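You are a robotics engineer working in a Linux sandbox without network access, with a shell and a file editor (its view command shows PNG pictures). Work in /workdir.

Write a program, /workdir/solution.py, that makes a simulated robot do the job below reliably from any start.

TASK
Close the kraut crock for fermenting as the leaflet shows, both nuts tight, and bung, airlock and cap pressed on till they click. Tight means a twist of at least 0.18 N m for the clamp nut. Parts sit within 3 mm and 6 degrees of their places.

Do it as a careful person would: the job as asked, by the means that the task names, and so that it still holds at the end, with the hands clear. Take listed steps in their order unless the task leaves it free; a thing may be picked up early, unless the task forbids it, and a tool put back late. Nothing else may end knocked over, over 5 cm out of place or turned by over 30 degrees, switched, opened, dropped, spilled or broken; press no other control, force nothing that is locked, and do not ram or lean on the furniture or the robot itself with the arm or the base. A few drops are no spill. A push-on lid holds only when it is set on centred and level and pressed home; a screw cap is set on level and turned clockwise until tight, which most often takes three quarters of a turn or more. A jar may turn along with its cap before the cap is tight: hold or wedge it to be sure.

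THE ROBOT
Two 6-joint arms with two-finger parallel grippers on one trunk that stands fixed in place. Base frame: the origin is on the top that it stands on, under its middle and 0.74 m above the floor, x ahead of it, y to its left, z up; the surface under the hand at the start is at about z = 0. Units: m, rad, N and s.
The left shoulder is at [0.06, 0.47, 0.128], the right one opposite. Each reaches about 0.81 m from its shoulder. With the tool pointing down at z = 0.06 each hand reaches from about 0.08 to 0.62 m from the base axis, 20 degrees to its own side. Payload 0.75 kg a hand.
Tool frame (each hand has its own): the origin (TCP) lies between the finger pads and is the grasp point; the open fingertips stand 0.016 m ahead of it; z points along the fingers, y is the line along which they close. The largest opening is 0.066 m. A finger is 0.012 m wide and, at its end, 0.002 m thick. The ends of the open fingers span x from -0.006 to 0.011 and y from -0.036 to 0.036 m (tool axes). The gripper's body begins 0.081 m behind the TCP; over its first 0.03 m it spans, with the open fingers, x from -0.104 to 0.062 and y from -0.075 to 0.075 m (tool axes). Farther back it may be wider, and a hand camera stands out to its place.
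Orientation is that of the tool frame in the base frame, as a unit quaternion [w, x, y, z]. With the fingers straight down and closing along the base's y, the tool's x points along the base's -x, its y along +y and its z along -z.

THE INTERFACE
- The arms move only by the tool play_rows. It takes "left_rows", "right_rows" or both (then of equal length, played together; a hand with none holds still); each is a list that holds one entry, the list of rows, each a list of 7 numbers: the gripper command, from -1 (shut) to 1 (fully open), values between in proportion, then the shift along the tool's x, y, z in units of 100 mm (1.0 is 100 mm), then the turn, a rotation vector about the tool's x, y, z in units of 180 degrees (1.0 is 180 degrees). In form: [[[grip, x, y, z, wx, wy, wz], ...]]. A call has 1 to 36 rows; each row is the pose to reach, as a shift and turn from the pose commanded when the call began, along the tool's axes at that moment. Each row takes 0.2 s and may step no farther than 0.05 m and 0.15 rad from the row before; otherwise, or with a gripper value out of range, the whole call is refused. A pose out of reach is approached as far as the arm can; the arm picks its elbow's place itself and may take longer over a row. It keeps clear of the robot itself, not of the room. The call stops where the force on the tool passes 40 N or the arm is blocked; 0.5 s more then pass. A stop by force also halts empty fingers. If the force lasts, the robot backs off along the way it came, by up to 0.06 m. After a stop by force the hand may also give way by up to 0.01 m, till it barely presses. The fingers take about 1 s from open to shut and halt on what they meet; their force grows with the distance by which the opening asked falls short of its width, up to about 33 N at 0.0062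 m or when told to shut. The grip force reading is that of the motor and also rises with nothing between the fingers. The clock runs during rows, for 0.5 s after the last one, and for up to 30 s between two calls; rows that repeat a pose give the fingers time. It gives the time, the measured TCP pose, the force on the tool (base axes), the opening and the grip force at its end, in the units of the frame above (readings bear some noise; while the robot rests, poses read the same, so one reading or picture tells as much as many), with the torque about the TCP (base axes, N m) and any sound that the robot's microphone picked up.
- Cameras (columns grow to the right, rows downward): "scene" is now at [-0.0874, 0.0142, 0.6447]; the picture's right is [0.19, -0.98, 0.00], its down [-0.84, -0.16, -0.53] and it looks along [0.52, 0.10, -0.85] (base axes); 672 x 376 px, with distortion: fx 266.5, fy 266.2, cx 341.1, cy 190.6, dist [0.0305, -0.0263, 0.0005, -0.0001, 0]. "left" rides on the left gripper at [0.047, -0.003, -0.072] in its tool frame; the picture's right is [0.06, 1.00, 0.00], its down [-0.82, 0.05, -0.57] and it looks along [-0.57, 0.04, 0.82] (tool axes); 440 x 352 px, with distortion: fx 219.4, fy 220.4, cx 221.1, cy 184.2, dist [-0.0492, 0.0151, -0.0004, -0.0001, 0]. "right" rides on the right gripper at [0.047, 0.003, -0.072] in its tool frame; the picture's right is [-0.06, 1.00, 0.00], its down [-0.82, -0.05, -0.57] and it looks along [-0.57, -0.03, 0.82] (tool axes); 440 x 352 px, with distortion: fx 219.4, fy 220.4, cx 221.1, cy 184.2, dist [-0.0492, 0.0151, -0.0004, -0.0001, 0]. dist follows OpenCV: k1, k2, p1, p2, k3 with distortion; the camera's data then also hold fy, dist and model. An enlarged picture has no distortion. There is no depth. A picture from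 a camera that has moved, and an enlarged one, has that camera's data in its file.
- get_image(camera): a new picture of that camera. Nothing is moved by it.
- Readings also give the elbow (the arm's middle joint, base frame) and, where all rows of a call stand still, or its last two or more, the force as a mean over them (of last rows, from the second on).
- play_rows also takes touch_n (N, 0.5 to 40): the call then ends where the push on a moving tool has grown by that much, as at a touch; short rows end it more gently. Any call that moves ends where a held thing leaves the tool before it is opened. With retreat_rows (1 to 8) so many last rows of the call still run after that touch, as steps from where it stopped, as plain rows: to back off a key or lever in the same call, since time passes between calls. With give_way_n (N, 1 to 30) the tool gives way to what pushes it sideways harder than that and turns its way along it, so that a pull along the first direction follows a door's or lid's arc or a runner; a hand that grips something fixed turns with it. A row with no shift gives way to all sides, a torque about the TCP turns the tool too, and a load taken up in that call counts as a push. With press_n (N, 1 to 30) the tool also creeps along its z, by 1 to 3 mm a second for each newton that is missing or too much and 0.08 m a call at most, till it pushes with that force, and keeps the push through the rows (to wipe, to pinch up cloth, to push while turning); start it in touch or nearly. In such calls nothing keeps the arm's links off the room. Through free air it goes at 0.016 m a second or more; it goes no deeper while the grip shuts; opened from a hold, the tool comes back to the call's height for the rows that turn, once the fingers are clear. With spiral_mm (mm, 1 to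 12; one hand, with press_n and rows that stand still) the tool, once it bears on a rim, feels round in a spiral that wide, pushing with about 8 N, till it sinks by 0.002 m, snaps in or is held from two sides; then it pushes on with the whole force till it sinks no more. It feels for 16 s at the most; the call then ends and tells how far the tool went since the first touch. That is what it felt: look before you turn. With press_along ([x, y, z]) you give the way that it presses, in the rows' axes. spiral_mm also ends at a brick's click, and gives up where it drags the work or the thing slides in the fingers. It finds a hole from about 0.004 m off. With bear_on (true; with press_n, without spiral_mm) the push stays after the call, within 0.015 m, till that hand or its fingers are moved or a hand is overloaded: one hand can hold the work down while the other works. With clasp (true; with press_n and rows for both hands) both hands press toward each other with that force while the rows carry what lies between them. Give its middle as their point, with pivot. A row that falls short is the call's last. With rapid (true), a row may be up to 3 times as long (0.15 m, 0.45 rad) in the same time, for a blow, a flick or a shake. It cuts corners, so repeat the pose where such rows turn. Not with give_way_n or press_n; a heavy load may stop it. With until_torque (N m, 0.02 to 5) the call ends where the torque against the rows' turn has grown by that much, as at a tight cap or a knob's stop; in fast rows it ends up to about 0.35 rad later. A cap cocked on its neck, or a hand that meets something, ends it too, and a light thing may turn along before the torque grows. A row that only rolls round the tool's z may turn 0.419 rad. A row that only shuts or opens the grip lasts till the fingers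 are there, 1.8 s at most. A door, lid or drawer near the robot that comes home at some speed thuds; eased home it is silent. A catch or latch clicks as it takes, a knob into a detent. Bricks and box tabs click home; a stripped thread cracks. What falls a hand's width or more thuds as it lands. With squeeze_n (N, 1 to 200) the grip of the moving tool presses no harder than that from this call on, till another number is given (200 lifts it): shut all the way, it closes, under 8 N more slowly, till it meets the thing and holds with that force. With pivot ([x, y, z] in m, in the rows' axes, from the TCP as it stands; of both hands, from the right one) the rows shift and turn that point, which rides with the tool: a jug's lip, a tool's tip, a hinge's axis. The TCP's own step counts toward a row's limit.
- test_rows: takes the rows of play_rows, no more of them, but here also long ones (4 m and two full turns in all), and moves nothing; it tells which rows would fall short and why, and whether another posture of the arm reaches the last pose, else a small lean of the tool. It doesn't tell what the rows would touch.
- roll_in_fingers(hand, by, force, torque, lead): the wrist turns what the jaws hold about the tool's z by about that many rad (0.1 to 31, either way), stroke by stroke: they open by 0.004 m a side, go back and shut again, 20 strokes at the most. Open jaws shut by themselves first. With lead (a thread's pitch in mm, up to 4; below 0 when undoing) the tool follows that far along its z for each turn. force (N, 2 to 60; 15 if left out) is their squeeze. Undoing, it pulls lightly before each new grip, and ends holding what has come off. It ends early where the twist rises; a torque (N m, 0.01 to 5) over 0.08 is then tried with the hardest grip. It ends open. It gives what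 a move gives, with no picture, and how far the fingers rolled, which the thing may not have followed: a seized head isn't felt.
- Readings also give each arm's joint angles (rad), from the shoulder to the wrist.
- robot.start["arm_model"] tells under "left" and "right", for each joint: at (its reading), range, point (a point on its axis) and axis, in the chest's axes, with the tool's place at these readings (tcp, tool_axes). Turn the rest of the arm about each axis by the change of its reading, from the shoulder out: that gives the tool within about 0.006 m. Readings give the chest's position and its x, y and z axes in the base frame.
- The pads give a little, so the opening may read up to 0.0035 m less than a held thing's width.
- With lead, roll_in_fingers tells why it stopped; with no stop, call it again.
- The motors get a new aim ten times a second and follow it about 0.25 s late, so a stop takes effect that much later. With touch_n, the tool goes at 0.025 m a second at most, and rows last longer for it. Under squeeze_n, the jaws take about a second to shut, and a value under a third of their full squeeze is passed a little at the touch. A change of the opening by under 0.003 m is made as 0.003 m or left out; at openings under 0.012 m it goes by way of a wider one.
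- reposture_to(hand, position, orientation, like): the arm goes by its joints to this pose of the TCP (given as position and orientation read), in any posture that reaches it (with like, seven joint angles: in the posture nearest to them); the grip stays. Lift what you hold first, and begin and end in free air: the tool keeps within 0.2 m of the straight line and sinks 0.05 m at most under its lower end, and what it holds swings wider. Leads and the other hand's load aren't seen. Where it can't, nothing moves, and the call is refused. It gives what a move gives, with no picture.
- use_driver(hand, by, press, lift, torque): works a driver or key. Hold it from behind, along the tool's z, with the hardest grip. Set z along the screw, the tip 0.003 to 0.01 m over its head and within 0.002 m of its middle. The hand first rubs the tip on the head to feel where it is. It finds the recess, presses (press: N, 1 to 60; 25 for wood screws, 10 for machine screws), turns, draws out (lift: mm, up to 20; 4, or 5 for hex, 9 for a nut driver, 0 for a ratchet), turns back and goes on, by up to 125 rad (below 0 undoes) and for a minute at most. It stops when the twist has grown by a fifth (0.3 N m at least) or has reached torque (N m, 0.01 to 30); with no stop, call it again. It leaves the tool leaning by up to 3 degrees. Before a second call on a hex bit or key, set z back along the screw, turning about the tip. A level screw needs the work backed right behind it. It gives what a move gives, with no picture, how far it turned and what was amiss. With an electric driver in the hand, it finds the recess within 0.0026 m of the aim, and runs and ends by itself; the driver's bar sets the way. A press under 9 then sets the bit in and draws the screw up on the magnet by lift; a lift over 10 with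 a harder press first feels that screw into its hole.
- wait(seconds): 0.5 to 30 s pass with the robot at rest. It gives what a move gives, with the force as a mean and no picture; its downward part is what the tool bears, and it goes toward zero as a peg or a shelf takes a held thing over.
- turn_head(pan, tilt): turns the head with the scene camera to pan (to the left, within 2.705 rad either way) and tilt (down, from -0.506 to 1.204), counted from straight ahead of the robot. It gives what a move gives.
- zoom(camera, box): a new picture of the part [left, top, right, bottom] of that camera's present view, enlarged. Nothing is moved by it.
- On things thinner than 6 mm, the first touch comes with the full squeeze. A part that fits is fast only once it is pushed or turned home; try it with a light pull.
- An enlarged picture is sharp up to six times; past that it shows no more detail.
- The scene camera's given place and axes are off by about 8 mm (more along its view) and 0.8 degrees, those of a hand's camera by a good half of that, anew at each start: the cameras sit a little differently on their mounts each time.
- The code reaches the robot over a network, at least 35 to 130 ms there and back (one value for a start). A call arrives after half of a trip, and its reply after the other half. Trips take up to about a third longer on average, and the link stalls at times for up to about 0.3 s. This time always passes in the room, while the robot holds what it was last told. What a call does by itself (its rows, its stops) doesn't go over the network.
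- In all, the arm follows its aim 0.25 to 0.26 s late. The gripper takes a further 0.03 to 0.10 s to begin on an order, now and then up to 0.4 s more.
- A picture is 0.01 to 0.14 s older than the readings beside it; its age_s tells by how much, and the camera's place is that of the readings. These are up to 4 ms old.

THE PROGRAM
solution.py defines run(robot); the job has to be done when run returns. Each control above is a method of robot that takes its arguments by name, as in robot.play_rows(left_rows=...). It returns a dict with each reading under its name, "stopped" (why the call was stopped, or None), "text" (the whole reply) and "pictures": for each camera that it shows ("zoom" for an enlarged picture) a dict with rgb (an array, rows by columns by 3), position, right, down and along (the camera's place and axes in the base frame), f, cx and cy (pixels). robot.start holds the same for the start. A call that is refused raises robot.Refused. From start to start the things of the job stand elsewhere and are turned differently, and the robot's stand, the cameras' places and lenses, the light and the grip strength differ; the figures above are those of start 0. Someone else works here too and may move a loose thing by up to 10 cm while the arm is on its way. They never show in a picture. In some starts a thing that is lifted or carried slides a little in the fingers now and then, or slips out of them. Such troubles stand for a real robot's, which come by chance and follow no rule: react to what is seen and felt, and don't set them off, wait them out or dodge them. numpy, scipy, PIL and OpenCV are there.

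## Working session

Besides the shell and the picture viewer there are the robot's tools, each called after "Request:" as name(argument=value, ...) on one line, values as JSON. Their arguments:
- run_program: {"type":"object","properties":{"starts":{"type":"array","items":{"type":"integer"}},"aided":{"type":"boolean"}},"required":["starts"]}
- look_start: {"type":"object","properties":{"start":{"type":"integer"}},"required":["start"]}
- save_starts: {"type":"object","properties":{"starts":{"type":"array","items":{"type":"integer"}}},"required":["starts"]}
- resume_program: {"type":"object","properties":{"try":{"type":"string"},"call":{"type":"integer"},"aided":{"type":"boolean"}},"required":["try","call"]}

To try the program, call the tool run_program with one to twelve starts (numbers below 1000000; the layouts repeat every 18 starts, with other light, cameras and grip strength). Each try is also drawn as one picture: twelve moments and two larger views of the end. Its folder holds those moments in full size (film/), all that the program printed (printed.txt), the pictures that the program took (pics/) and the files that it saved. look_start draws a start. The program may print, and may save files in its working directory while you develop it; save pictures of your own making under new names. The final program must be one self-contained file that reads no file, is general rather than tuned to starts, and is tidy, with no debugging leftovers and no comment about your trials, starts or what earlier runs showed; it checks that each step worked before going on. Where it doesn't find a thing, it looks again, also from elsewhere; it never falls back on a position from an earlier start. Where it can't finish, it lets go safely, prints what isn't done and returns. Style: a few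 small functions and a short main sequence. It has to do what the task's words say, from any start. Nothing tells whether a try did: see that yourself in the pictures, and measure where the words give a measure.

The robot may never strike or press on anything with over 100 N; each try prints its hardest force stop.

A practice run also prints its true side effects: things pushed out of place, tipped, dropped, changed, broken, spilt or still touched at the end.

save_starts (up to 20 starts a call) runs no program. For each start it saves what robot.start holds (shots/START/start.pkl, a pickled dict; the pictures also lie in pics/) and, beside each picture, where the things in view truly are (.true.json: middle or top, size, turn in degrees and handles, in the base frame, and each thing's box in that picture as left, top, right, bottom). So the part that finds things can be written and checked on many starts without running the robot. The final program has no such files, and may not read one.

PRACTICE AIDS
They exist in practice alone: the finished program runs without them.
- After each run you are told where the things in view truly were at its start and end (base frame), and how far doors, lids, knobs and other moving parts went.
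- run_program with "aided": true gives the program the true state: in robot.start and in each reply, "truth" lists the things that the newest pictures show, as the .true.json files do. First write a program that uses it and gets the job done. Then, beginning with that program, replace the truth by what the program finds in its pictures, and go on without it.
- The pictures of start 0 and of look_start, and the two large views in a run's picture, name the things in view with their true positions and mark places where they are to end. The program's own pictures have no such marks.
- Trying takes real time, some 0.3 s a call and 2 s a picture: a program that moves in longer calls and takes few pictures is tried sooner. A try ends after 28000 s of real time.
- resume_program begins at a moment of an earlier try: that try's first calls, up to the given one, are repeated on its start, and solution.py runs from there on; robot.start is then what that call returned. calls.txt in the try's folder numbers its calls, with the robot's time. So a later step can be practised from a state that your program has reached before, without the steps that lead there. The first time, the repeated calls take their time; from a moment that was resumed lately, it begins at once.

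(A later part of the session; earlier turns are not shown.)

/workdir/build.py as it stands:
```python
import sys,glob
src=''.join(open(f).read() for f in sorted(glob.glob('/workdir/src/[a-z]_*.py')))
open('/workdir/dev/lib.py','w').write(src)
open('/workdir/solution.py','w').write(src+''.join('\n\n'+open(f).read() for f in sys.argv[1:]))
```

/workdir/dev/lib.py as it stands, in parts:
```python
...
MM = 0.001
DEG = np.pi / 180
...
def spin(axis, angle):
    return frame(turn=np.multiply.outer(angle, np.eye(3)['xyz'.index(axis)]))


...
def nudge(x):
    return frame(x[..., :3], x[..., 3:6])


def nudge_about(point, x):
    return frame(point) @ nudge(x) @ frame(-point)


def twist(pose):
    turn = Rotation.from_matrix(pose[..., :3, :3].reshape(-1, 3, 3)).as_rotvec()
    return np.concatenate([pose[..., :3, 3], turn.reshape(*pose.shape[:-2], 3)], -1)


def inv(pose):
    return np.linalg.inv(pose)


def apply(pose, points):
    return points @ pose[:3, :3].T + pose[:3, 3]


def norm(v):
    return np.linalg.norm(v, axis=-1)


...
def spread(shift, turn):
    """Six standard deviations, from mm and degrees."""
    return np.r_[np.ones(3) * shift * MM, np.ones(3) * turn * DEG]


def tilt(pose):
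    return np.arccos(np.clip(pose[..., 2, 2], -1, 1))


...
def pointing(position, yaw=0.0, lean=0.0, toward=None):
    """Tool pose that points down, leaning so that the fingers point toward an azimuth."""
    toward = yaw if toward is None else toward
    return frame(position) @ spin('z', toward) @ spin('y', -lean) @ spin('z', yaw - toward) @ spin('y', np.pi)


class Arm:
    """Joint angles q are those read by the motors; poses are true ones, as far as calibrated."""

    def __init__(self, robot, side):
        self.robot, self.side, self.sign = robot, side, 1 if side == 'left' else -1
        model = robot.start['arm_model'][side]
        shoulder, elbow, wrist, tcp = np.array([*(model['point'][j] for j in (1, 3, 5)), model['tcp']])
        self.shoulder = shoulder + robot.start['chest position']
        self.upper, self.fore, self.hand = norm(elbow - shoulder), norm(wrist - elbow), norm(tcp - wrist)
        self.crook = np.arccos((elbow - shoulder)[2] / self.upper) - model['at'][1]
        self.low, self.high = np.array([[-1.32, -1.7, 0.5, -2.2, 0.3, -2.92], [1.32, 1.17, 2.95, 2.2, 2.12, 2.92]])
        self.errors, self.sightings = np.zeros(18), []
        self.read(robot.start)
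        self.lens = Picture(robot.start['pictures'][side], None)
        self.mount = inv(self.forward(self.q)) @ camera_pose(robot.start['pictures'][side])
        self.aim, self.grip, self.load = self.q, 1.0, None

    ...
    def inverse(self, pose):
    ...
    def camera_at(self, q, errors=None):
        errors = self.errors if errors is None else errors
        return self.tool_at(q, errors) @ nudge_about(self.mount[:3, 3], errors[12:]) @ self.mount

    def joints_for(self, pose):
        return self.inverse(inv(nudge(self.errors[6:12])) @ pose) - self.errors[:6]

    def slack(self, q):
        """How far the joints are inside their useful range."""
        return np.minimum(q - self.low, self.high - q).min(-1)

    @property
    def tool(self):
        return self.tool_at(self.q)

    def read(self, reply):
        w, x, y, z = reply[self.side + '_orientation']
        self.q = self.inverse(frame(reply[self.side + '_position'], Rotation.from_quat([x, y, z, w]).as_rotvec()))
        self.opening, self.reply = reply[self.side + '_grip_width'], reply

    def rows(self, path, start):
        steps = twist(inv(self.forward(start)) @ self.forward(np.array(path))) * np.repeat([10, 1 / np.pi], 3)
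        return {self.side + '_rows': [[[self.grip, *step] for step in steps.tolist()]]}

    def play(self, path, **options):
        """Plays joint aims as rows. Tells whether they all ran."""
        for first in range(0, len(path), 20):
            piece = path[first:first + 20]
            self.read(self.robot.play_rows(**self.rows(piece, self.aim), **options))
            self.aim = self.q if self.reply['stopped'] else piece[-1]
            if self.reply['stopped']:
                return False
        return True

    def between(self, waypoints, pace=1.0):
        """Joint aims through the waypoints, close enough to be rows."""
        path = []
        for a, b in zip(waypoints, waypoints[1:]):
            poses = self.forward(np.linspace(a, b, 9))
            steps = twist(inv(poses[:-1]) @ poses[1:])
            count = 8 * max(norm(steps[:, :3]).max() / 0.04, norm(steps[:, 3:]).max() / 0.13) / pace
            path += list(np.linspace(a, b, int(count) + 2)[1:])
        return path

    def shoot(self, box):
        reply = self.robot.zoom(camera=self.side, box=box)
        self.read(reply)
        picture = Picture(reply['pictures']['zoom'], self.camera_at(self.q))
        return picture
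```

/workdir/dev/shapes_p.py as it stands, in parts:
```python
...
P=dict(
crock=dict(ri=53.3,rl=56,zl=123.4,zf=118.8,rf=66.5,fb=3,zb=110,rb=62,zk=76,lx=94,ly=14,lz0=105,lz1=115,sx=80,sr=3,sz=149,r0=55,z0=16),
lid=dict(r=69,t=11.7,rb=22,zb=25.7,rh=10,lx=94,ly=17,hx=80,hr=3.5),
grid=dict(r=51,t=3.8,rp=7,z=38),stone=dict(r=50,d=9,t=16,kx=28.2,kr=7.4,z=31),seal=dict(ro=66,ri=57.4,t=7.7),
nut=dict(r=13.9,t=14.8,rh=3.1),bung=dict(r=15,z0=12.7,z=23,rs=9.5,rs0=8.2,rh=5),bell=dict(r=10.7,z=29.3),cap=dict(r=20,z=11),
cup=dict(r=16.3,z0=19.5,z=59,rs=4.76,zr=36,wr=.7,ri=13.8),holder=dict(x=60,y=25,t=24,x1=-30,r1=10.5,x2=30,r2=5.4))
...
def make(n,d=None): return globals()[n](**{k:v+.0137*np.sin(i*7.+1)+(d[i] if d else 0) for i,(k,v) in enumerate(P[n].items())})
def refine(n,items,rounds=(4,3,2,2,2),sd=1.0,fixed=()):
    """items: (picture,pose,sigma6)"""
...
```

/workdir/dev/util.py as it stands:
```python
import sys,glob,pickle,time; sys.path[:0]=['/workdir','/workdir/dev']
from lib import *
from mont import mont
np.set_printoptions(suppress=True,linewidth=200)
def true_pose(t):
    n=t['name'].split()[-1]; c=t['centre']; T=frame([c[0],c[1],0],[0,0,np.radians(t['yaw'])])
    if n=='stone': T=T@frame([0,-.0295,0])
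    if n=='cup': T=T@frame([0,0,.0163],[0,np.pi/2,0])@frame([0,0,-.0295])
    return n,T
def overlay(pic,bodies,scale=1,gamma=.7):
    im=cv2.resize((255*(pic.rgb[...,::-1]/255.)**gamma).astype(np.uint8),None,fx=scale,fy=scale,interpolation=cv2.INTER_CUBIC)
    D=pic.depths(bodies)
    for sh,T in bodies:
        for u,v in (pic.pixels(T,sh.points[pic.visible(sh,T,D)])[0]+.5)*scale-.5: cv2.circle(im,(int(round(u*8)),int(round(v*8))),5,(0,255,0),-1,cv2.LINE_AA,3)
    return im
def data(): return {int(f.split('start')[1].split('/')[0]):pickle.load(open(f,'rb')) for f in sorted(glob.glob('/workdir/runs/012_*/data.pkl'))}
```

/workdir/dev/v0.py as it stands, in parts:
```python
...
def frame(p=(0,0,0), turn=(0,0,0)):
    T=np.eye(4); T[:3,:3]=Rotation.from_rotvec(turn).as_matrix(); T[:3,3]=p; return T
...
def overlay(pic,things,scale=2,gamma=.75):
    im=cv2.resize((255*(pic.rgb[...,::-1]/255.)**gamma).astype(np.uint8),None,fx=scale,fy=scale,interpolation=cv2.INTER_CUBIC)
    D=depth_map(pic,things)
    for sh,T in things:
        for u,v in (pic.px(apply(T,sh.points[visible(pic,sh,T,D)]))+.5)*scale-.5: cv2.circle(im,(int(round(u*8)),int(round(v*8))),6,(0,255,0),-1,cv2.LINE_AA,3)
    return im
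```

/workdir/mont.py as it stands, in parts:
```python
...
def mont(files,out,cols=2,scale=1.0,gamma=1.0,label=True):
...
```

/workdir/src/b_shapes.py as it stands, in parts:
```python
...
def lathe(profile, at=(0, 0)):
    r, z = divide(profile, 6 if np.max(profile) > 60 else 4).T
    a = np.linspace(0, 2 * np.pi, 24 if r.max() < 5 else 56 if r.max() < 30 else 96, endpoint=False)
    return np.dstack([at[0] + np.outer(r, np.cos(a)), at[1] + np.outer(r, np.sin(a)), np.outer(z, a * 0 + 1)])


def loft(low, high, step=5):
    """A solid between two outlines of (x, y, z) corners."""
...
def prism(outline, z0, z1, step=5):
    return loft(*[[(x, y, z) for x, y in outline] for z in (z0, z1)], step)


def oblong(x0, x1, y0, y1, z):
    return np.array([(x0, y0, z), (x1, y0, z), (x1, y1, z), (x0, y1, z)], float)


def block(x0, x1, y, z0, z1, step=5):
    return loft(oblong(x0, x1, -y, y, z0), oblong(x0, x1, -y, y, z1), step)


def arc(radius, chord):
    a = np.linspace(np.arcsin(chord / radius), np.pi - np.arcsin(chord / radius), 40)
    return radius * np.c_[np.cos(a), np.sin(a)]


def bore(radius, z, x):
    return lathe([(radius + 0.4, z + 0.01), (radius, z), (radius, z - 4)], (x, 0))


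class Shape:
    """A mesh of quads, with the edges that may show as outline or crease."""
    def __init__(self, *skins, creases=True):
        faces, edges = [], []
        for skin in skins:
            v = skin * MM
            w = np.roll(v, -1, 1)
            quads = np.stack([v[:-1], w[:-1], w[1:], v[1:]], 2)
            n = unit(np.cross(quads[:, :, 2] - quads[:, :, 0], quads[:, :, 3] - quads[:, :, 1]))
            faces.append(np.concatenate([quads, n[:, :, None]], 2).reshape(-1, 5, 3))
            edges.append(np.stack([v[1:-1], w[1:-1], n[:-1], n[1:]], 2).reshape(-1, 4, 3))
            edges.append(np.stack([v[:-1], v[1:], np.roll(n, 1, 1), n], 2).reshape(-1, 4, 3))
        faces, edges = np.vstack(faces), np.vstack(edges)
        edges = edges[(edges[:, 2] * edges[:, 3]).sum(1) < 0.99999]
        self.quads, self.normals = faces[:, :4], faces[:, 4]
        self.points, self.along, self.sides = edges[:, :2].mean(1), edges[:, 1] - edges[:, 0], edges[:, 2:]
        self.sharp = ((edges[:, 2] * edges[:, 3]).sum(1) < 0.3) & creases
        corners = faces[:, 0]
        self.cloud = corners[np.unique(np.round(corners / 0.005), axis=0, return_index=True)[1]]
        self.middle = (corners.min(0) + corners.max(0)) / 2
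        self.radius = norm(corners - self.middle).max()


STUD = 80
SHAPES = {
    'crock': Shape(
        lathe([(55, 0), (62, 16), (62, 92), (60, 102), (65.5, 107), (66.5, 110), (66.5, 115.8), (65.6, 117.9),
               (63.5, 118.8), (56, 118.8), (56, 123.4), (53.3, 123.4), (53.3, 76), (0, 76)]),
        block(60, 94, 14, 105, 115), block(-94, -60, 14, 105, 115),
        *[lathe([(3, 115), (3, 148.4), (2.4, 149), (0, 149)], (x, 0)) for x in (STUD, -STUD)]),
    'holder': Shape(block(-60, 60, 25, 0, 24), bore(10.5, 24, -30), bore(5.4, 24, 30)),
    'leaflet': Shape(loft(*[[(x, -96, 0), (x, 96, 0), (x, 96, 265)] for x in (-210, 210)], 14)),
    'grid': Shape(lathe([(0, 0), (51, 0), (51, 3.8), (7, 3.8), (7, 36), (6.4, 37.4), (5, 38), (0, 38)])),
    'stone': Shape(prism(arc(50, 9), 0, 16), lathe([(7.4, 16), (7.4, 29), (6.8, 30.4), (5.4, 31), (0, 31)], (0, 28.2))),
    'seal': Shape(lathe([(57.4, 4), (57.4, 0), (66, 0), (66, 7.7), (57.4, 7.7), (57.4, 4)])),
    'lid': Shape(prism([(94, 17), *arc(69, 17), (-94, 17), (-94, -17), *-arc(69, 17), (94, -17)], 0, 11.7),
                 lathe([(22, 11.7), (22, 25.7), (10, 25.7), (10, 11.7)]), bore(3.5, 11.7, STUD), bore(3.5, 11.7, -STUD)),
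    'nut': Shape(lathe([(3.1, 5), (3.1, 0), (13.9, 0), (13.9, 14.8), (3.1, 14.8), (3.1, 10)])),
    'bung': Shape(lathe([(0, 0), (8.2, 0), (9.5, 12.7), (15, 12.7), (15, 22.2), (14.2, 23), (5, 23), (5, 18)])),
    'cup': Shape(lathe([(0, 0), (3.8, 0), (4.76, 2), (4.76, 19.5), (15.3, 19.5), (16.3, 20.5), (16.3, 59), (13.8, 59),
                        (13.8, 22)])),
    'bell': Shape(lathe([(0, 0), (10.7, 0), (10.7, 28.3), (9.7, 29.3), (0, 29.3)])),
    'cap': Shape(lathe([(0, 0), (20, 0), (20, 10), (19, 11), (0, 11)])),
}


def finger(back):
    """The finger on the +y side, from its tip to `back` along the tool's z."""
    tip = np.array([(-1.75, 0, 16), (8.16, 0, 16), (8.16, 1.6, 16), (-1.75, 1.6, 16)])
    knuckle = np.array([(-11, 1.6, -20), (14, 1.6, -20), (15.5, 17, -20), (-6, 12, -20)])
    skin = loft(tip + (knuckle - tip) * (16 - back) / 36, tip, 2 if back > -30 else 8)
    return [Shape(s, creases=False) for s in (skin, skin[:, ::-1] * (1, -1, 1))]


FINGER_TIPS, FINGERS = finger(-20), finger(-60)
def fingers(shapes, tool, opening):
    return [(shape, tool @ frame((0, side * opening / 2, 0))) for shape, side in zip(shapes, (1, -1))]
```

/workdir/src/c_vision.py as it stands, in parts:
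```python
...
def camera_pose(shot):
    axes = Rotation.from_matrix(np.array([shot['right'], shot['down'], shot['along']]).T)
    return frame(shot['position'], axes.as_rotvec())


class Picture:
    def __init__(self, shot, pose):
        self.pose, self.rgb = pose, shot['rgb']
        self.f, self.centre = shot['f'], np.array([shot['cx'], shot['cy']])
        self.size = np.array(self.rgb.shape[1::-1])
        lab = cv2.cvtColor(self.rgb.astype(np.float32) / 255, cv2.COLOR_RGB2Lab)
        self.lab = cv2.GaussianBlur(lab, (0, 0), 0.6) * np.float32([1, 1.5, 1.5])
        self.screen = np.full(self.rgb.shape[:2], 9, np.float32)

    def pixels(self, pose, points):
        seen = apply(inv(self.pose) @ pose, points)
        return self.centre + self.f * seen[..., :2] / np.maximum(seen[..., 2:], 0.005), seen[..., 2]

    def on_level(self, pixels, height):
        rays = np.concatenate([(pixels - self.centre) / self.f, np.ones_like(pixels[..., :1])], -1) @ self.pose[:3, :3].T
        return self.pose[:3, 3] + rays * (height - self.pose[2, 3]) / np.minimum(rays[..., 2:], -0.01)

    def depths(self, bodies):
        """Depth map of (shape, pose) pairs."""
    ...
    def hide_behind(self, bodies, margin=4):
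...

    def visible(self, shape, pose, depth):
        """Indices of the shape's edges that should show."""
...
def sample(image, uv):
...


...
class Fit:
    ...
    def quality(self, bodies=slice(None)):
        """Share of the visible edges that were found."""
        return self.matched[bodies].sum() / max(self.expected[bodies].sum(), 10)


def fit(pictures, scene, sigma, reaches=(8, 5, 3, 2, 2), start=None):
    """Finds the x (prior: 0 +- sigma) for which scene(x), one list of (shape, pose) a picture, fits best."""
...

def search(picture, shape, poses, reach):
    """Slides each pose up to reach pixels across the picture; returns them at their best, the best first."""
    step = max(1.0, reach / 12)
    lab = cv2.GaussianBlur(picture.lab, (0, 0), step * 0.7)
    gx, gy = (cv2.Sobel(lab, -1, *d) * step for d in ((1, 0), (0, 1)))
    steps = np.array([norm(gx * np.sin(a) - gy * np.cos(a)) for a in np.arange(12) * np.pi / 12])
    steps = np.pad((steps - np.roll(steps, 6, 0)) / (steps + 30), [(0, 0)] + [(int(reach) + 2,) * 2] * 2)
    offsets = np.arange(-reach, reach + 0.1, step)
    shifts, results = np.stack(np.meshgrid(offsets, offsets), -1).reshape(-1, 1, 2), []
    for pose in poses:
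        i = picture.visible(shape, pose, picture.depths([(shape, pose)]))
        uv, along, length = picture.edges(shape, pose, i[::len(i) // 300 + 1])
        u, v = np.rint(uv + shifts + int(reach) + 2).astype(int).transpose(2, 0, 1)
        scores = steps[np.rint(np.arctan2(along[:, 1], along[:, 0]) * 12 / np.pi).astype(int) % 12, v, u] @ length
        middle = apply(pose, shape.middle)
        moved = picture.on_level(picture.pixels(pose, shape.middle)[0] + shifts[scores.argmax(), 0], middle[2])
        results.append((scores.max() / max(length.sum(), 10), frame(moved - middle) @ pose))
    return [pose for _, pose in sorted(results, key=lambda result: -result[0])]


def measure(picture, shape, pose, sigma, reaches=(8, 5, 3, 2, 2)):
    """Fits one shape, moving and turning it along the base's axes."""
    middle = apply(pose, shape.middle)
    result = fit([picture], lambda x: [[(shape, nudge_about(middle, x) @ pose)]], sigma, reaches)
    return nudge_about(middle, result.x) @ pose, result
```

View /workdir/tmp/a.png

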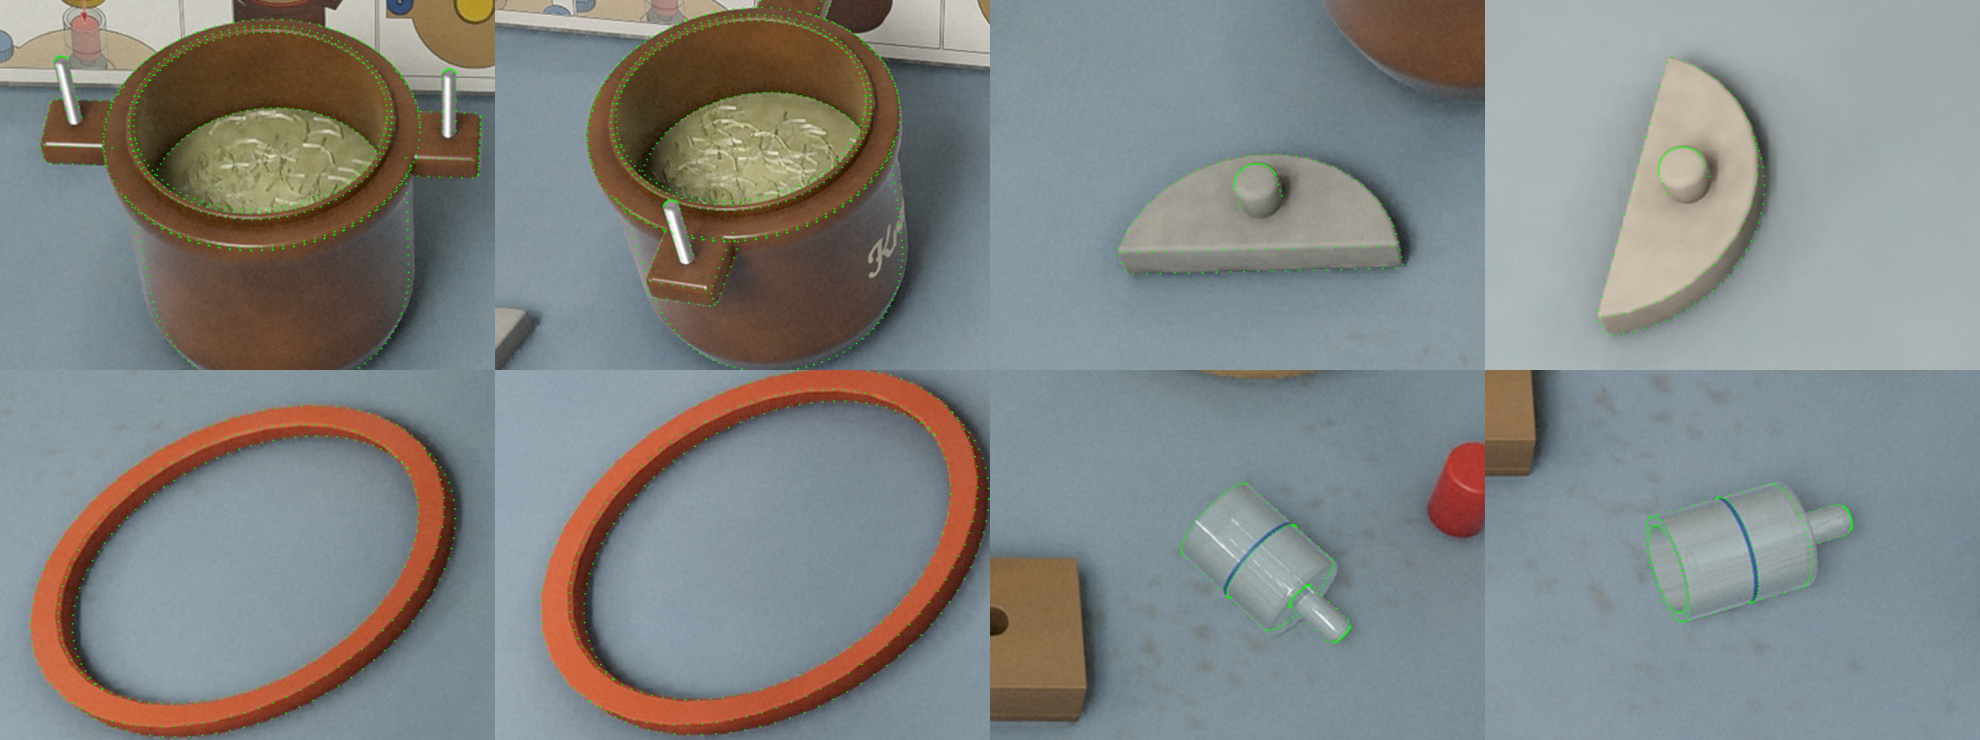

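```bash
cd /workdir && cat > tmp/u3.py <<'E'
import sys; sys.path[:0]=['dev']
from shapes_p import *
import json
CAM,items=pickle.load(open('tmp/sceneitems.pkl','rb'))
P['crock'].update(ri=53.5,rl=55.7,zl=122,zf=118,rf=67.3,fb=4.5,zb=111,rb=61,zk=74.5,lx=93.3,ly=13.8,lz0=103,lz1=113.5,sr=2.9,sz=148.6,r0=53)
P['lid'].update(t=11.5,rb=21.8,zb=25.2,hr=3.65); P['stone'].update(r=49.7,t=14.5,kx=28,z=30.5); P['seal'].update(ro=66.6,ri=58,t=7.2); P['cup'].update(r=16.5,z0=19.2,rs=4.95,zr=37,wr=.75)
TR=[true_pose(t) for t in json.load(open('shots/0/pics/000_scene.true.json'))['things'] if 'leaflet' not in t['name']]
H={}
def dark(pic):
    m=(pic.lab[...,0]<24)&(np.hypot(pic.lab[...,1],pic.lab[...,2])<9)
    m=cv2.morphologyEx(m.astype(np.uint8),cv2.MORPH_OPEN,np.ones((5,5))); n,lab,st,_=cv2.connectedComponentsWithStats(m); keep=st[:,4]>6000; keep[0]=False
    return cv2.dilate(keep[lab].astype(np.uint8),np.ones((9,9)))>0
import v0
v0m=sys.modules['v0']
for l,C,info in pickle.load(open('tmp/hand.pkl','rb'))+pickle.load(open('tmp/hand7.pkl','rb'))[:0]:
    if 'dist' in l['pic']: continue
    for n,T in TR:
        p=Picture(l['pic'],C); uv,z=p.pixels(T,SHAPES[n].middle)
        if z<.22 and z>.03 and (uv>40).all() and (uv<(400,260)).all(): p.screen[dark(p)]=0; H.setdefault(n,[]).append((p,T))
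Tc=[T for n,T in TR if n=='crock'][0]; H['crock']=[]
for l in [l for l in pickle.load(open('runs/007_start0/log.pkl','rb')) if l['tag']=='crock' and 'pic' in l]:
    p=Picture(l['pic'],camera_pose(l['pic'])); p.screen[dark(p)]=0; H['crock'].append((p,Tc))
ims=[]
for n in P:
    W=[]
    for p,T in H.get(n,[]):
        sh=make(n)
        G=search(p,SHAPES[n],[frame(T[:3,3])@spin('z',a)@frame(-T[:3,3])@T for a in (np.arange(-8,9,2)*DEG if n=='crock' else [0])],50 if n=='crock' else 10)[0]
        G,r=measure(p,SHAPES[n],G,spread(8,3) if n=='crock' else spread(2,.5),(12,10,8,5,3,2,2))
        if r.quality()>.35: W.append((p,G,spread(3,1) if n=='crock' else spread(1.2,.4)))
    print(len(H.get(n,[])),len(W),end=' ')
    I=items[n][:10]+W; S=refine(n,I,(3,2,2,2),sd=.7,fixed=('wr',))
    if n in('crock',): ims+=[overlay(I[k][0],S[k],1) for k in range(10,len(I),2)]
    elif W and n in('cup','seal','stone','nut'): ims.append(overlay(I[-1][0],S[-1],1))
mont(ims,'tmp/a.png',4,1.1)
E
rm -f tmp/a.png; time python3 tmp/u3.py
```

```text
16 15 crock 25 q 0.64 ri=53.44 rl=55.64 zl=121.35? zf=117.64? rf=67.62 fb=5.13? zb=110.99? rb=60.64? zk=74.58? lx=93.12 ly=13.99 lz0=102.84? lz1=113.46? sx=80.02 sr=2.72 sz=148.69? r0=53.00? z0=15.98?
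1 1 lid 11 q 0.96 r=68.93 t=11.42 rb=21.79 zb=25.01 rh=10.03 lx=94.07 ly=17.04 hx=80.08 hr=3.67
1 1 grid 11 q 0.79 r=51.03 t=3.74? rp=7.02 z=37.96?
1 1 stone 11 q 0.76 r=49.66 d=9.30 t=14.14? kx=27.93? kr=7.20? z=30.34?
0 0 seal 10 q 0.80 ro=66.74 ri=58.16 t=7.13
0 0 nut 10 q 0.63 r=13.95 t=14.47? rh=3.22
1 0 bung 10 q 0.81 r=15.00 z0=12.22? z=23.20? rs=9.50? rs0=8.59? rh=4.68?
0 0 bell 10 q 0.97 r=10.74 z=29.23?
0 0 cap 10 q 0.99 r=19.85 z=11.28?
0 0 cup 10 q 0.63 r=16.52 z0=19.16? z=59.01 rs=4.95 zr=37.69 wr=0.74 ri=13.77?
0 0 holder 8 q 0.99 x=59.97 y=24.96 t=23.33 x1=-29.96 r1=10.57 x2=30.09 r2=5.56
real	0m13.702s
user	0m16.650s
sys	0m0.949s
```

```bash
cd /workdir && python3 - <<'E'
s=open('src/b_shapes.py').read()
a=s.index("SHAPES = {"); b=s.index("def finger(back)")
s=s[:a]+'''SHAPES = {
    'crock': Shape(
        lathe([(53, 0), (58.3, 4.8), (60.6, 16), (60.6, 103), (66.6, 108), (67.6, 111), (67.6, 112.5), (66.1, 116.1),
               (62.5, 117.6), (55.6, 117.6), (55.6, 121.4), (53.4, 121.4), (53.4, 74.6), (0, 74.6)]),
        block(60, 93.1, 14, 102.8, 113.5), block(-93.1, -60, 14, 102.8, 113.5),
        *[lathe([(2.8, 113.5), (2.8, 148.1), (2.2, 148.7), (0, 148.7)], (x, 0)) for x in (STUD, -STUD)]),
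    'holder': Shape(block(-60, 60, 25, 0, 23.3), bore(10.6, 23.3, -30), bore(5.6, 23.3, 30)),
    'leaflet': Shape(loft(*[[(x, -96, 0), (x, 96, 0), (x, 96, 265)] for x in (-210, 210)], 14)),
    'grid': Shape(lathe([(0, 0), (51, 0), (51, 3.8), (7, 3.8), (7, 36), (6.4, 37.4), (5, 38), (0, 38)])),
    'stone': Shape(prism(arc(49.7, 9.3), 0, 14.2),
                   lathe([(7.2, 14.2), (7.2, 28.4), (6.6, 29.8), (5.2, 30.4), (0, 30.4)], (0, 28))),
    'seal': Shape(lathe([(58.1, 4), (58.1, 0), (66.7, 0), (66.7, 7.1), (58.1, 7.1), (58.1, 4)])),
    'lid': Shape(prism([(94, 17), *arc(69, 17), (-94, 17), (-94, -17), *-arc(69, 17), (94, -17)], 0, 11.4),
                 lathe([(21.8, 11.4), (21.8, 25), (10, 25), (10, 11.4)]), bore(3.7, 11.4, STUD), bore(3.7, 11.4, -STUD)),
    'nut': Shape(lathe([(3.2, 5), (3.2, 0), (13.95, 0), (13.95, 14.6), (3.2, 14.6), (3.2, 10)])),
    'bung': Shape(lathe([(0, 0), (8.6, 0), (9.5, 12.2), (15, 12.2), (15, 22.4), (14.2, 23.2), (4.7, 23.2), (4.7, 18)])),
    'cup': Shape(lathe([(0, 0), (4, 0), (4.95, 2), (4.95, 19.2), (15.5, 19.2), (16.5, 20.2), (16.5, 59), (13.8, 59),
                        (13.8, 22)]), lathe([(16.4, 36.95), (16.55, 36.95), (16.55, 38.45), (16.4, 38.45)])),
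    'bell': Shape(lathe([(0, 0), (10.75, 0), (10.75, 28.2), (9.75, 29.2), (0, 29.2)])),
    'cap': Shape(lathe([(0, 0), (19.85, 0), (19.85, 10.3), (18.85, 11.3), (0, 11.3)])),
}


'''+s[b:]
open('src/b_shapes.py','w').write(s)
E
python3 build.py; cat > tmp/u4.py <<'E'
import sys; sys.path[:0]=['dev']
from shapes_p import *
CAM,items=pickle.load(open('tmp/sceneitems.pkl','rb')); D=data(); import json
C={}; ims=[]
LF={19:(.699,.153,-91),21:(.681,.006,-92),22:(.644,0,-90),26:(.62,-.038,-92),30:(.663,.152,-97),31:(.693,.006,-91),32:(.597,-.018,-90),34:(.59,-.023,-91)}
P['leaflet']=dict(x=208,y0=-96,z0=0,y1=96,z1=265)
import shapes_p
shapes_p.leaflet=lambda x,y0,z0,y1,z1:Shape(loft(*[[(s,y0,z0),(s,y1,z0),(s,y1,z1)] for s in(-x,x)],14))
LI=[]
for s,d in D.items():
    B=[(n,T) for n,T in map(true_pose,d['full']['truth'])]
    if s in LF: x,y,a=LF[s]; TL=frame((x,y,0),(0,0,a*DEG)); B.append(('leaflet',TL))
    pics=[Picture(z,CAM[s]) for z in d['scene']]
    if s in LF: LI+=[(p,TL,spread([.3,.3,.1],[.03,.03,.3])) for p in pics[:2]]
    ref=np.median(np.vstack([p.rgb[::4,::4][(norm(p.on_level(np.dstack(np.meshgrid(np.arange(0,672,4.),np.arange(0,378,4.))),0)[...,:2]-(.3,0))<.3)] for p in pics]),0)
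    for p in pics:
        full=p.depths([(SHAPES[n],T) for n,T in B])
        f=np.log((cv2.GaussianBlur(p.rgb.astype(np.float32),(0,0),.8)+10)/(ref+10)); f=np.dstack([f[...,0]-f[...,1],f[...,2]-f[...,1],f.mean(2)])
        for n,T in B:
            o=p.depths([(SHAPES[n],T)]); m=cv2.erode(((o<5)&(o<=full)).astype(np.uint8),np.ones((3,3)))>0
            if m.sum()>20: C.setdefault(n,[]).append(np.percentile(f[m],[15,50,85],axis=0))
        g=p.on_level(np.dstack(np.meshgrid(np.arange(672.),np.arange(378.))),0); m=(cv2.erode(full,np.ones((5,5)))>5)&(g[...,0]>.2)&(g[...,0]<.6)&(abs(g[...,1])<.5)
        if m.sum()>100: C.setdefault('table',[]).append(np.percentile(f[m],[.5,50,99.5],axis=0))
    print(s,ref,end=' ')
print()
for n,v in C.items():
    v=np.array(v); print(n.ljust(8),*['[%5.2f %5.2f %5.2f]'%(v[:,0,k].min(),np.median(v[:,1,k]),v[:,2,k].max())+'(%5.2f %5.2f)'%(v[:,1,k].min(),v[:,1,k].max()) for k in range(3)])
S=refine('leaflet',LI,(16,12,8,5,3,2,2),sd=10)
mont([overlay(LI[k][0],S[k]) for k in(0,8,9)],'tmp/a.png',3,1)
E
rm -f tmp/a.png; python3 tmp/u4.py
```

```text
19 [ 97. 114. 121.] 21 [134. 145. 153.] 22 [ 89. 104. 115.] 23 [128. 137. 138.] 26 [ 97. 113. 121.] 29 [120. 132. 149.] 30 [102. 117. 125.] 31 [107. 127. 133.] 32 [112. 118. 118.] 34 [ 90. 109. 118.] 
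crock    [ 0.03  0.46  0.63]( 0.07  0.56) [-0.70 -0.46  0.03](-0.50  0.00) [-1.07 -0.76 -0.09](-0.90 -0.67)
grid     [ 0.10  0.14  0.15]( 0.12  0.15) [-0.15 -0.12 -0.09](-0.14 -0.10) [ 0.16  0.49  0.62]( 0.27  0.60)
stone    [ 0.03  0.15  0.18]( 0.07  0.17) [-0.17 -0.15 -0.03](-0.16 -0.06) [-0.78  0.04  0.21](-0.48  0.16)
seal     [ 0.85  1.03  1.13]( 0.96  1.07) [-0.59 -0.50 -0.26](-0.52 -0.47) [-1.11 -0.46 -0.26](-0.65 -0.36)
bung     [ 0.08  0.14  0.17]( 0.12  0.15) [-0.11 -0.08 -0.02](-0.10 -0.06) [-1.25 -0.89 -0.67](-0.97 -0.74)
leaflet  [ 0.13  0.15  0.30]( 0.14  0.16) [-0.30 -0.13 -0.11](-0.14 -0.11) [-0.23  0.39  0.52]( 0.30  0.46)
table    [-0.08 -0.02  0.48](-0.04 -0.00) [-0.59  0.01  0.05](-0.00  0.02) [-0.97 -0.04  0.19](-0.13  0.09)
lid      [ 0.30  0.35  0.38]( 0.32  0.37) [-0.59 -0.53 -0.40](-0.55 -0.51) [-0.49 -0.04  0.06](-0.15  0.01)
bell     [ 1.00  1.39  1.55]( 1.31  1.42) [-0.24 -0.15 -0.02](-0.19 -0.13) [-1.01 -0.69 -0.41](-0.77 -0.53)
cup      [-0.00  0.03  0.05]( 0.03  0.04) [-0.08 -0.05 -0.01](-0.07 -0.04) [-0.16  0.11  0.25](-0.01  0.19)
nut      [-0.50 -0.42 -0.26](-0.45 -0.37) [ 0.33  0.44  0.50]( 0.40  0.48) [-0.89 -0.43 -0.25](-0.53 -0.32)
cap      [ 0.28  0.34  0.36]( 0.29  0.36) [-1.77 -1.68 -1.20](-1.74 -1.60) [-0.40 -0.27 -0.15](-0.33 -0.23)
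holder   [ 0.37  0.43  0.49]( 0.42  0.48) [-0.61 -0.55 -0.35](-0.58 -0.54) [-0.88 -0.50 -0.42](-0.53 -0.47)
leaflet 16 q 0.87 x=210.00 y0=-98.23? z0=5.49? y1=64.08? z1=283.66?
```

```bash
cd /workdir && python3 - <<'E'
s=open('src/b_shapes.py').read()
s=s.replace("[(x, -96, 0), (x, 96, 0), (x, 96, 265)] for x in (-210, 210)], 14)","[(x, -98, 5), (x, 64, 5), (x, 64, 284)] for x in (-210, 210)], 10)")
s=s.replace('''        self.radius = norm(corners - self.middle).max()
''','''        self.radius = norm(corners - self.middle).max()
        self.area = np.cross(faces[:, 2] - faces[:, 0], faces[:, 3] - faces[:, 1])[:, 2].clip(0).sum() / 2
''')
s=s.replace('''def finger(back):''','''ARM_BASE = Shape(lathe([(0, 0), (125, 0), (125, 14), (75, 14), (75, 100), (50, 160), (0, 160)]))
POST = Shape(lathe([(0, 0), (45, 0), (45, 10), (0, 10)]), loft(oblong(-25, 25, -25, 25, 0), oblong(-90, -45, -22, 22, 480), 9))


def finger(back):''')
open('src/b_shapes.py','w').write(s)
s=open('src/c_vision.py').read()
a=s.index("def search("); b=s.index("def measure(")
s=s[:a]+'''def search(picture, scenes, reach):
    """Slides each list of (shape, pose) up to reach pixels across the picture; gives the best one's index and shift."""
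    step = max(1.0, reach / 14)
    lab = cv2.GaussianBlur(picture.lab, (0, 0), step * 0.7)
    gx, gy = (cv2.Sobel(lab, -1, *d) * step for d in ((1, 0), (0, 1)))
    steps = np.array([norm(gx * np.sin(a) - gy * np.cos(a)) for a in np.arange(12) * np.pi / 12])
    steps = (steps - np.roll(steps, 6, 0)) / (steps + 30) * (picture.screen > 0.12)
    steps = np.pad(steps, [(0, 0)] + [(int(reach) + 2,) * 2] * 2)
    offsets = np.arange(-reach, reach + 0.1, step)
    shifts, scores = np.stack(np.meshgrid(offsets, offsets), -1).reshape(-1, 1, 2), []
    for bodies in scenes:
        depth = picture.depths(bodies)
        edges = [picture.edges(shape, pose, picture.visible(shape, pose, depth)) for shape, pose in bodies]
        uv, along, length = (np.concatenate(column) for column in zip(*edges))
        some = slice(None, None, len(uv) // 400 + 1)
        u, v = np.rint(uv[some] + shifts + int(reach) + 2).astype(int).transpose(2, 0, 1)
        bins = np.rint(np.arctan2(along[some, 1], along[some, 0]) * 12 / np.pi).astype(int) % 12
        scores.append(steps[bins, v, u] @ length[some] / (length[some].sum() + 10))
    best, shift = np.unravel_index(np.argmax(scores), np.shape(scores))
    return best, shifts[shift, 0]


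'''+s[b:]
s+='''def search_and_measure(picture, shape, poses, reach, sigma):
    """Measures a shape that lies about as one of the poses, up to reach metres aside."""
    distance = picture.pixels(poses[0], shape.middle)[1]
    best, shift = search(picture, [[(shape, pose)] for pose in poses], reach * picture.f / distance)
    middle = apply(poses[best], shape.middle)
    moved = picture.on_level(picture.pixels(poses[best], shape.middle)[0] + shift, middle[2])
    return measure(picture, shape, frame(moved - middle) @ poses[best], sigma, (10, 8, 5, 3, 2, 2))


class Camera:
    """Subclasses give lens (a whole picture), viewpoint and shoot(box)."""

    def whole(self):
        return self.shoot([0, 0, *self.lens.size.tolist()])

    def close_up(self, point, radius):
        x, y, z = apply(inv(self.viewpoint), point)
        z, size = max(z, 0.01), self.lens.size
        height = np.clip(2.4 * self.lens.f * max(radius, 0.04) / z + 8, size[1] / 6, size[1])
        half = size * height / size[1] / 2
        centre = np.clip(self.lens.centre + self.lens.f * np.array([x, y]) / z, half, size - half)
        return self.shoot(np.r_[centre - half, centre + half].round(1).tolist())


class Head(Camera):
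    def __init__(self, robot):
        self.robot, self.correction = robot, np.eye(4)
        robot.turn_head(pan=0.0, tilt=1.0)
        shot = robot.get_image(camera='scene')['pictures']['scene']
        self.lens = Picture(shot, camera_pose(shot))

    @property
    def viewpoint(self):
        return self.correction @ self.lens.pose

    def shoot(self, box):
        shot = self.robot.zoom(camera='scene', box=box)['pictures']['zoom']
        return Picture(shot, self.correction @ camera_pose(shot))

    def overview(self):
        return [self.shoot((np.tile(self.lens.size, 2) * (x, y, x + 0.54, y + 0.54)).round().tolist())
                for x in (0.0, 0.46) for y in (0.08, 0.46)]


'''
open('src/c_vision.py','w').write(s)
s=open('src/e_arm.py').read()
s=s.replace("class Arm:","class Arm(Camera):")
a=s.index("    def shoot(self")
s=s[:a]+'''    @property
    def viewpoint(self):
        return self.camera_at(self.q)

    def shoot(self, box):
        shot = self.robot.zoom(camera=self.side, box=box)['pictures']['zoom']
        self.q = self.inverse(camera_pose(shot) @ inv(self.mount))
        return Picture(shot, self.viewpoint)

    def masked(self, picture):
        picture.hide_behind(fingers(FINGERS, self.tool, self.opening))
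        return picture

    def overview(self):
        return [self.masked(self.whole())]

    def calibrate_mount(self):
        """Finds how the camera sits, from the fingers' outlines at two openings."""
        views = []
        for self.grip in (0.0, 1.0):
            self.play([self.aim])
            views.append((self.whole(), self.tool, self.opening))
        result = fit([view[0] for view in views],
                     lambda x: [fingers(FINGER_TIPS, tool @ inv(nudge_about(self.mount[:3, 3], x)), opening)
                                for _, tool, opening in views], spread(4, 0.4), (14, 10, 6, 4, 2, 2))
        self.errors[12:] = self.mount_error = result.x

    def calibrate_joints(self, picture, landmarks):
        """Adds where the landmarks show the camera to be, and solves for the joints' offsets anew."""
        def seen_from(x):
            return [(shape, picture.pose @ inv(picture.pose @ nudge(x)) @ pose) for shape, pose in landmarks]

        rolls = np.outer(np.arange(-8, 9, 2) * DEG, np.eye(6)[5])
        best, (du, dv) = search(picture, [seen_from(x) for x in rolls], 42 if len(self.sightings) < 3 else 14)
        start = rolls[best] + np.array([0, 0, 0, dv, -du, 0]) * 0.85 / picture.f
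        result = fit([picture], lambda x: [seen_from(x)], spread(15, 4), (12, 10, 8, 5, 3, 2, 2), start)
        if result.quality() < 0.5 or result.matched.sum() < 60:
            return
        weights = np.linalg.cholesky(inv(9 * result.covariance + np.diag(spread(0.7, 0.2) ** 2))).T
        self.sightings.append((self.q, inv(picture.pose @ nudge(result.x)), weights))
        qs, measured, weights = map(np.array, zip(*self.sightings))
        prior, sigma = np.r_[np.zeros(12), self.mount_error], np.r_[[2.5 * DEG] * 6, spread(4, 0.5), spread(1, 0.3)]

        def misfit(errors):
            seen = weights @ twist(measured @ self.camera_at(qs, errors))[..., None]
            return np.r_[seen.ravel(), (errors - prior) / sigma]

        self.errors = least_squares(misfit, self.errors, x_scale=sigma, loss='soft_l1', f_scale=2).x


'''
s=s.replace("self.errors, self.sightings = np.zeros(18), []","self.errors, self.mount_error, self.sightings = np.zeros(18), np.zeros(6), []")
open('src/e_arm.py','w').write(s)
E
cat > src/d_parts.py <<'E'
# ---------------------------------------------------------------- the parts and where they are

# Colour against the table's: log red/green, log blue/green, log brightness; then the tolerance of each.
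COLOURS = {
    'crock': (0.47, -0.47, -0.80, 0.20, 0.22, 0.35), 'holder': (0.44, -0.55, -0.50, 0.12, 0.15, 0.35),
    'lid': (0.35, -0.52, -0.05, 0.12, 0.16, 0.35), 'grid': (0.13, -0.12, 0.45, 0.09, 0.09, 0.32),
    'stone': (0.14, -0.14, -0.10, 0.09, 0.09, 0.50), 'seal': (0.95, -0.45, -0.55, 0.40, 0.22, 0.60),
    'nut': (-0.42, 0.42, -0.45, 0.27, 0.25, 0.60), 'bung': (0.13, -0.07, -0.95, 0.16, 0.16, 0.50),
    'cup': (0.05, -0.06, 0.20, 0.06, 0.06, 0.17), 'bell': (1.30, -0.15, -0.65, 0.40, 0.20, 0.55),
    'cap': (0.33, -1.50, -0.25, 0.22, 0.60, 0.50),
}
CELL = 0.003
AREA = np.dstack(np.meshgrid(np.arange(-0.1, 0.7, CELL), np.arange(-0.58, 0.7, CELL), indexing='ij'))
LYING = {'cup': 16.5, 'bell': 10.75, 'nut': 13.95, 'bung': 13.3}


@dataclass(eq=False)
class Part:
    kind: str
    pose: np.ndarray = None
    fitted: bool = False

    @property
    def shape(self):
        return SHAPES[self.kind]

    @property
    def body(self):
        return self.shape, self.pose

    @property
    def middle(self):
        return apply(self.pose, self.shape.middle)

    def rests(self, position, step=5):
        """The ways in which it can lie on the table with its middle over a position, in groups."""
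        middle = self.shape.middle
        turns = spin('z', np.arange(0, 180 if self.kind in ('crock', 'lid') else 360, step) * DEG)
        ways = [(np.eye(4)[None] if self.kind not in ('crock', 'holder', 'lid', 'stone') else turns, middle[2])]
        if self.kind in LYING:
            ways.append((turns[::2] @ spin('y', np.pi / 2), LYING[self.kind] * MM))
        return [frame((*position[:2], height)) @ turned @ frame(-middle) for turned, height in ways]


def tints(picture):
    """Each pixel's colour against that of the table round it, as in COLOURS."""
    r, g, b = np.log(cv2.GaussianBlur(picture.rgb.astype(np.float32), (0, 0), 0.8) + 10).transpose(2, 0, 1)
    colour = np.dstack([r - g, b - g, (r + g + b) / 3])
    ground = picture.on_level(np.dstack(np.meshgrid(*map(np.arange, picture.size))), 0)
    bare = (norm((ground[..., :2] - (0.25, 0.05)) / (0.35, 0.55)) < 1) & (picture.screen > 8)
    if not bare.any():
        return colour * np.nan
    usual = np.median(colour[bare], 0)
    table = (abs(colour - usual) < (0.06, 0.06, 0.4)).all(2).astype(np.float32)[..., None]
    near = cv2.blur(np.dstack([(colour - usual) * table, table]), (91, 91))
    return colour - usual - near[..., :3] / (near[..., 3:] + 0.02)


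def sightings(part, pictures):
    """Places where a patch of the part's colour and size shows, the likeliest first."""
    shape, colour = part.shape, np.array(COLOURS[part.kind])
    points = np.dstack([AREA, AREA[..., 0] * 0 + shape.middle[2]])
    found = np.zeros(AREA.shape[:2], np.float32)
    for picture in pictures:
        if picture.tints is None:
            picture.tints = tints(picture)
        uv = picture.pixels(np.eye(4), points)[0]
        alike = (abs(picture.tints - colour[:3]) < colour[3:]).all(2) & (picture.screen > 8)
        found = np.maximum(found, sample(alike.astype(np.float32), uv) * ((uv > 0) & (uv < picture.size)).all(2))
    span = int(shape.radius * 1.5 / CELL) + 3
    r = np.hypot(*np.mgrid[-span:span + 1, -span:span + 1]) * CELL / (shape.radius + CELL)
    score = cv2.filter2D(found, -1, np.where(r < 1, 1 - 0.3 * r * r, -0.8 * (r < 1.5))) * CELL ** 2 / shape.area
    for _ in range(4):
        if score.max() < 0.15:
            return
        distance = norm(AREA - AREA[np.unravel_index(score.argmax(), score.shape)])
        score[distance < max(shape.radius, 0.03)] = 0
        yield np.average(points[distance < shape.radius], 0, found[distance < shape.radius] + 1e-6)


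class Bench:
    """All that is known about the things on the table."""

    def __init__(self, head, arms):
        self.head, self.arms = head, arms
        kinds = 'leaflet crock holder lid grid seal stone stone cap bell nut nut bung cup'
        self.parts = [Part(kind) for kind in kinds.split()]
        self.crock = self.named('crock')[0]
        self.fixtures = [(POST, np.eye(4))] + [(ARM_BASE, frame(arm.shoulder * (1, 1, 0))) for arm in arms]

    def named(self, *kinds):
        return [part for kind in kinds for part in self.parts if part.kind == kind]

    def known(self, but=()):
        return [part for part in self.parts if part.pose is not None and part not in but]

    def bodies(self, but=()):
        return self.fixtures + [part.body for part in self.known(but)]

    def find_leaflet(self):
        """The leaflet stands somewhere at the back, facing the robot."""
        picture, leaflet = self.head.whole(), self.named('leaflet')[0]
        poses = [frame((x, y, 0), (0, 0, yaw * DEG)) for x in (0.58, 0.65, 0.72) for y in (-0.15, 0, 0.15)
                 for yaw in range(-102, -77, 4)]
        pose, result = search_and_measure(picture, leaflet.shape, poses, 0.1, spread([30, 30, 8], [1, 1, 5]))
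        if result.quality() > 0.4:
            leaflet.pose = pose

    def identify(self, part, camera, position, doubt):
        """Looks closely at a position, and takes the part's pose from there if its outline fits."""
        picture = camera.close_up(position, part.shape.radius + 0.015)
        if camera in self.arms:
            camera.masked(picture)
        picture.hide_behind(self.bodies([part]), 2)
        sigma = spread([10, 10, doubt], [doubt / 8, doubt / 8, 6])
        reach = 0.012 + part.shape.radius / 4
        tried = [search_and_measure(picture, part.shape, poses, reach, sigma) for poses in part.rests(position)]
        pose, result = max(tried, key=lambda t: t[1].quality())
        if result.quality() > 0.42:
            part.pose = pose
        return result.quality() > 0.42

    def spot(self, camera, parts, doubt=2.0, pictures=None):
        """Looks for those of the parts that have no pose; doubt is that of the table's height in mm."""
        missing = [part for part in parts if part.pose is None and part.kind in COLOURS]
        if missing:
            pictures = pictures or camera.overview()
            for picture in pictures:
                picture.hide_behind(self.bodies())
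        for part in missing:
            if any(self.identify(part, camera, position, doubt) for position in sightings(part, pictures)):
                for picture in pictures:
                    picture.hide_behind([part.body])

    def level(self):
        """Corrects the head camera's height and tilt so that the things stand on z = 0."""
        parts = self.known(self.named('leaflet'))
        rows = np.array([np.r_[1, part.middle[:2], part.pose[2, 3]] * part.shape.radius / 0.06 / MM
                         for part in parts if tilt(part.pose) < 0.5]).reshape(-1, 4)
        rows = np.vstack([rows, np.eye(3, 4) / (0.012, 0.014, 0.014, 1)])
        height, along_x, along_y = least_squares(lambda p: rows @ np.r_[p, -1], np.zeros(3), loss='soft_l1').x
        correction = frame((0, 0, -height), (-along_y, along_x, 0))
        self.head.correction = correction @ self.head.correction
        for part in self.known():
            part.pose = correction @ part.pose
            self.stand(part)

    def stand(self, part, camera=None):
        """Sets a measured part level on the table, sliding it along the line of sight."""
        pose, eye = part.pose, (camera or self.head).viewpoint[:3, 3]
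        rest = min(np.vstack(part.rests(part.middle, 90)), key=lambda r: abs(tilt(r) - tilt(pose)))
        height = apply(rest, part.shape.middle)[2]
        middle = eye + (part.middle - eye) * (height - eye[2]) / (part.middle[2] - eye[2])
        ahead = pose[:3, 2 if 0.5 < tilt(rest) < 2.6 else 0]
        part.pose = (frame(middle, (0, 0, np.arctan2(ahead[1], ahead[0]))) @ spin('y', tilt(rest))
                     @ frame(-part.shape.middle))


E
sed -i 's/        self.screen = np.full(self.rgb.shape\[:2\], 9, np.float32)/        self.screen, self.tints = np.full(self.rgb.shape[:2], 9, np.float32), None/' src/c_vision.py
cat > src/z_main.py <<'E'
# ---------------------------------------------------------------- the job

# Tool positions (y toward the arm's side) with yaw, lean and the lean's azimuth, from the arm's own azimuth.
LOOKOUTS = [((0.28, 0.28, 0.25), 0.0, 0.1, 0.0), ((0.22, 0.12, 0.25), -1.0, 0.15, -0.8),
            ((0.38, 0.12, 0.25), 1.1, 0.3, 0.3), ((0.47, 0.03, 0.27), 0.0, 0.65, 0.0),
            ((0.30, 0.10, 0.24), 2.4, 0.45, 1.2), ((0.36, 0.16, 0.22), -2.3, 0.45, -1.3)]


def lookouts(arm):
    for position, yaw, lean, toward in LOOKOUTS:
        position = np.multiply(position, (1, arm.sign, 1))
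        azimuth = np.arctan2(*(position - arm.shoulder)[1::-1])
        yield arm.joints_for(pointing(position, azimuth - arm.sign * yaw, lean, azimuth - arm.sign * toward))


def parking(arm):
    return arm.inverse(pointing(arm.shoulder + (0.24, 0, 0.12)))


def get_ready(robot):
    arms = [Arm(robot, side) for side in ('left', 'right')]
    for arm in arms:
        arm.play(arm.between([arm.aim, parking(arm)]))
        arm.calibrate_mount()
    bench = Bench(Head(robot), arms)
    bench.find_leaflet()
    bench.spot(bench.head, bench.parts, doubt=10)
    bench.level()
    for arm in arms:
        for q in lookouts(arm):
            arm.play(arm.between([arm.aim, q]) + [q])
            arm.calibrate_joints(arm.overview()[0], [part.body for part in bench.known(bench.named('leaflet'))])
            if len(arm.sightings) > 2:
                bench.spot(arm, bench.parts)
        arm.play(arm.between([arm.aim, parking(arm)]))
    return bench
E
cat > dev/x_find.py <<'E'
import pickle,time
LOG=[]
def wrap(cls,name,after):
    f=getattr(cls,name)
    def g(*a,**k):
        t=time.process_time(); r=f(*a,**k); after(r,time.process_time()-t,*a,**k); return r
    setattr(cls,name,g)
_sm=search_and_measure
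def search_and_measure(picture,shape,poses,reach,sigma):
    r=_sm(picture,shape,poses,reach,sigma); LOG.append(('id',[k for k,v in SHAPES.items() if v is shape][0],picture,r[0],r[1].quality())); return r
wrap(Arm,'calibrate_joints',lambda r,t,a,p,l:LOG.append(('cal',a.side,p,a.viewpoint,len(a.sightings),a.errors.copy())))
def run(robot):
    t=time.process_time(); b=get_ready(robot)
    for l in LOG: l[2].lab=l[2].tints=None; l[2].screen=l[2].screen.astype(np.float16)
    pickle.dump(dict(log=[(*l[:2],l[2].__dict__,*l[3:]) for l in LOG],parts=[(p.kind,p.pose) for p in b.parts],arms=[(a.errors,a.mount_error,a.sightings,a.mount) for a in b.arms]),open('log.pkl','wb'))
    print('cpu',round(time.process_time()-t),'missing',[p.kind for p in b.parts if p.pose is None],[len(a.sightings) for a in b.arms])
E
python3 build.py dev/x_find.py; python3 -c "import solution"
```

```text
(no output)
```

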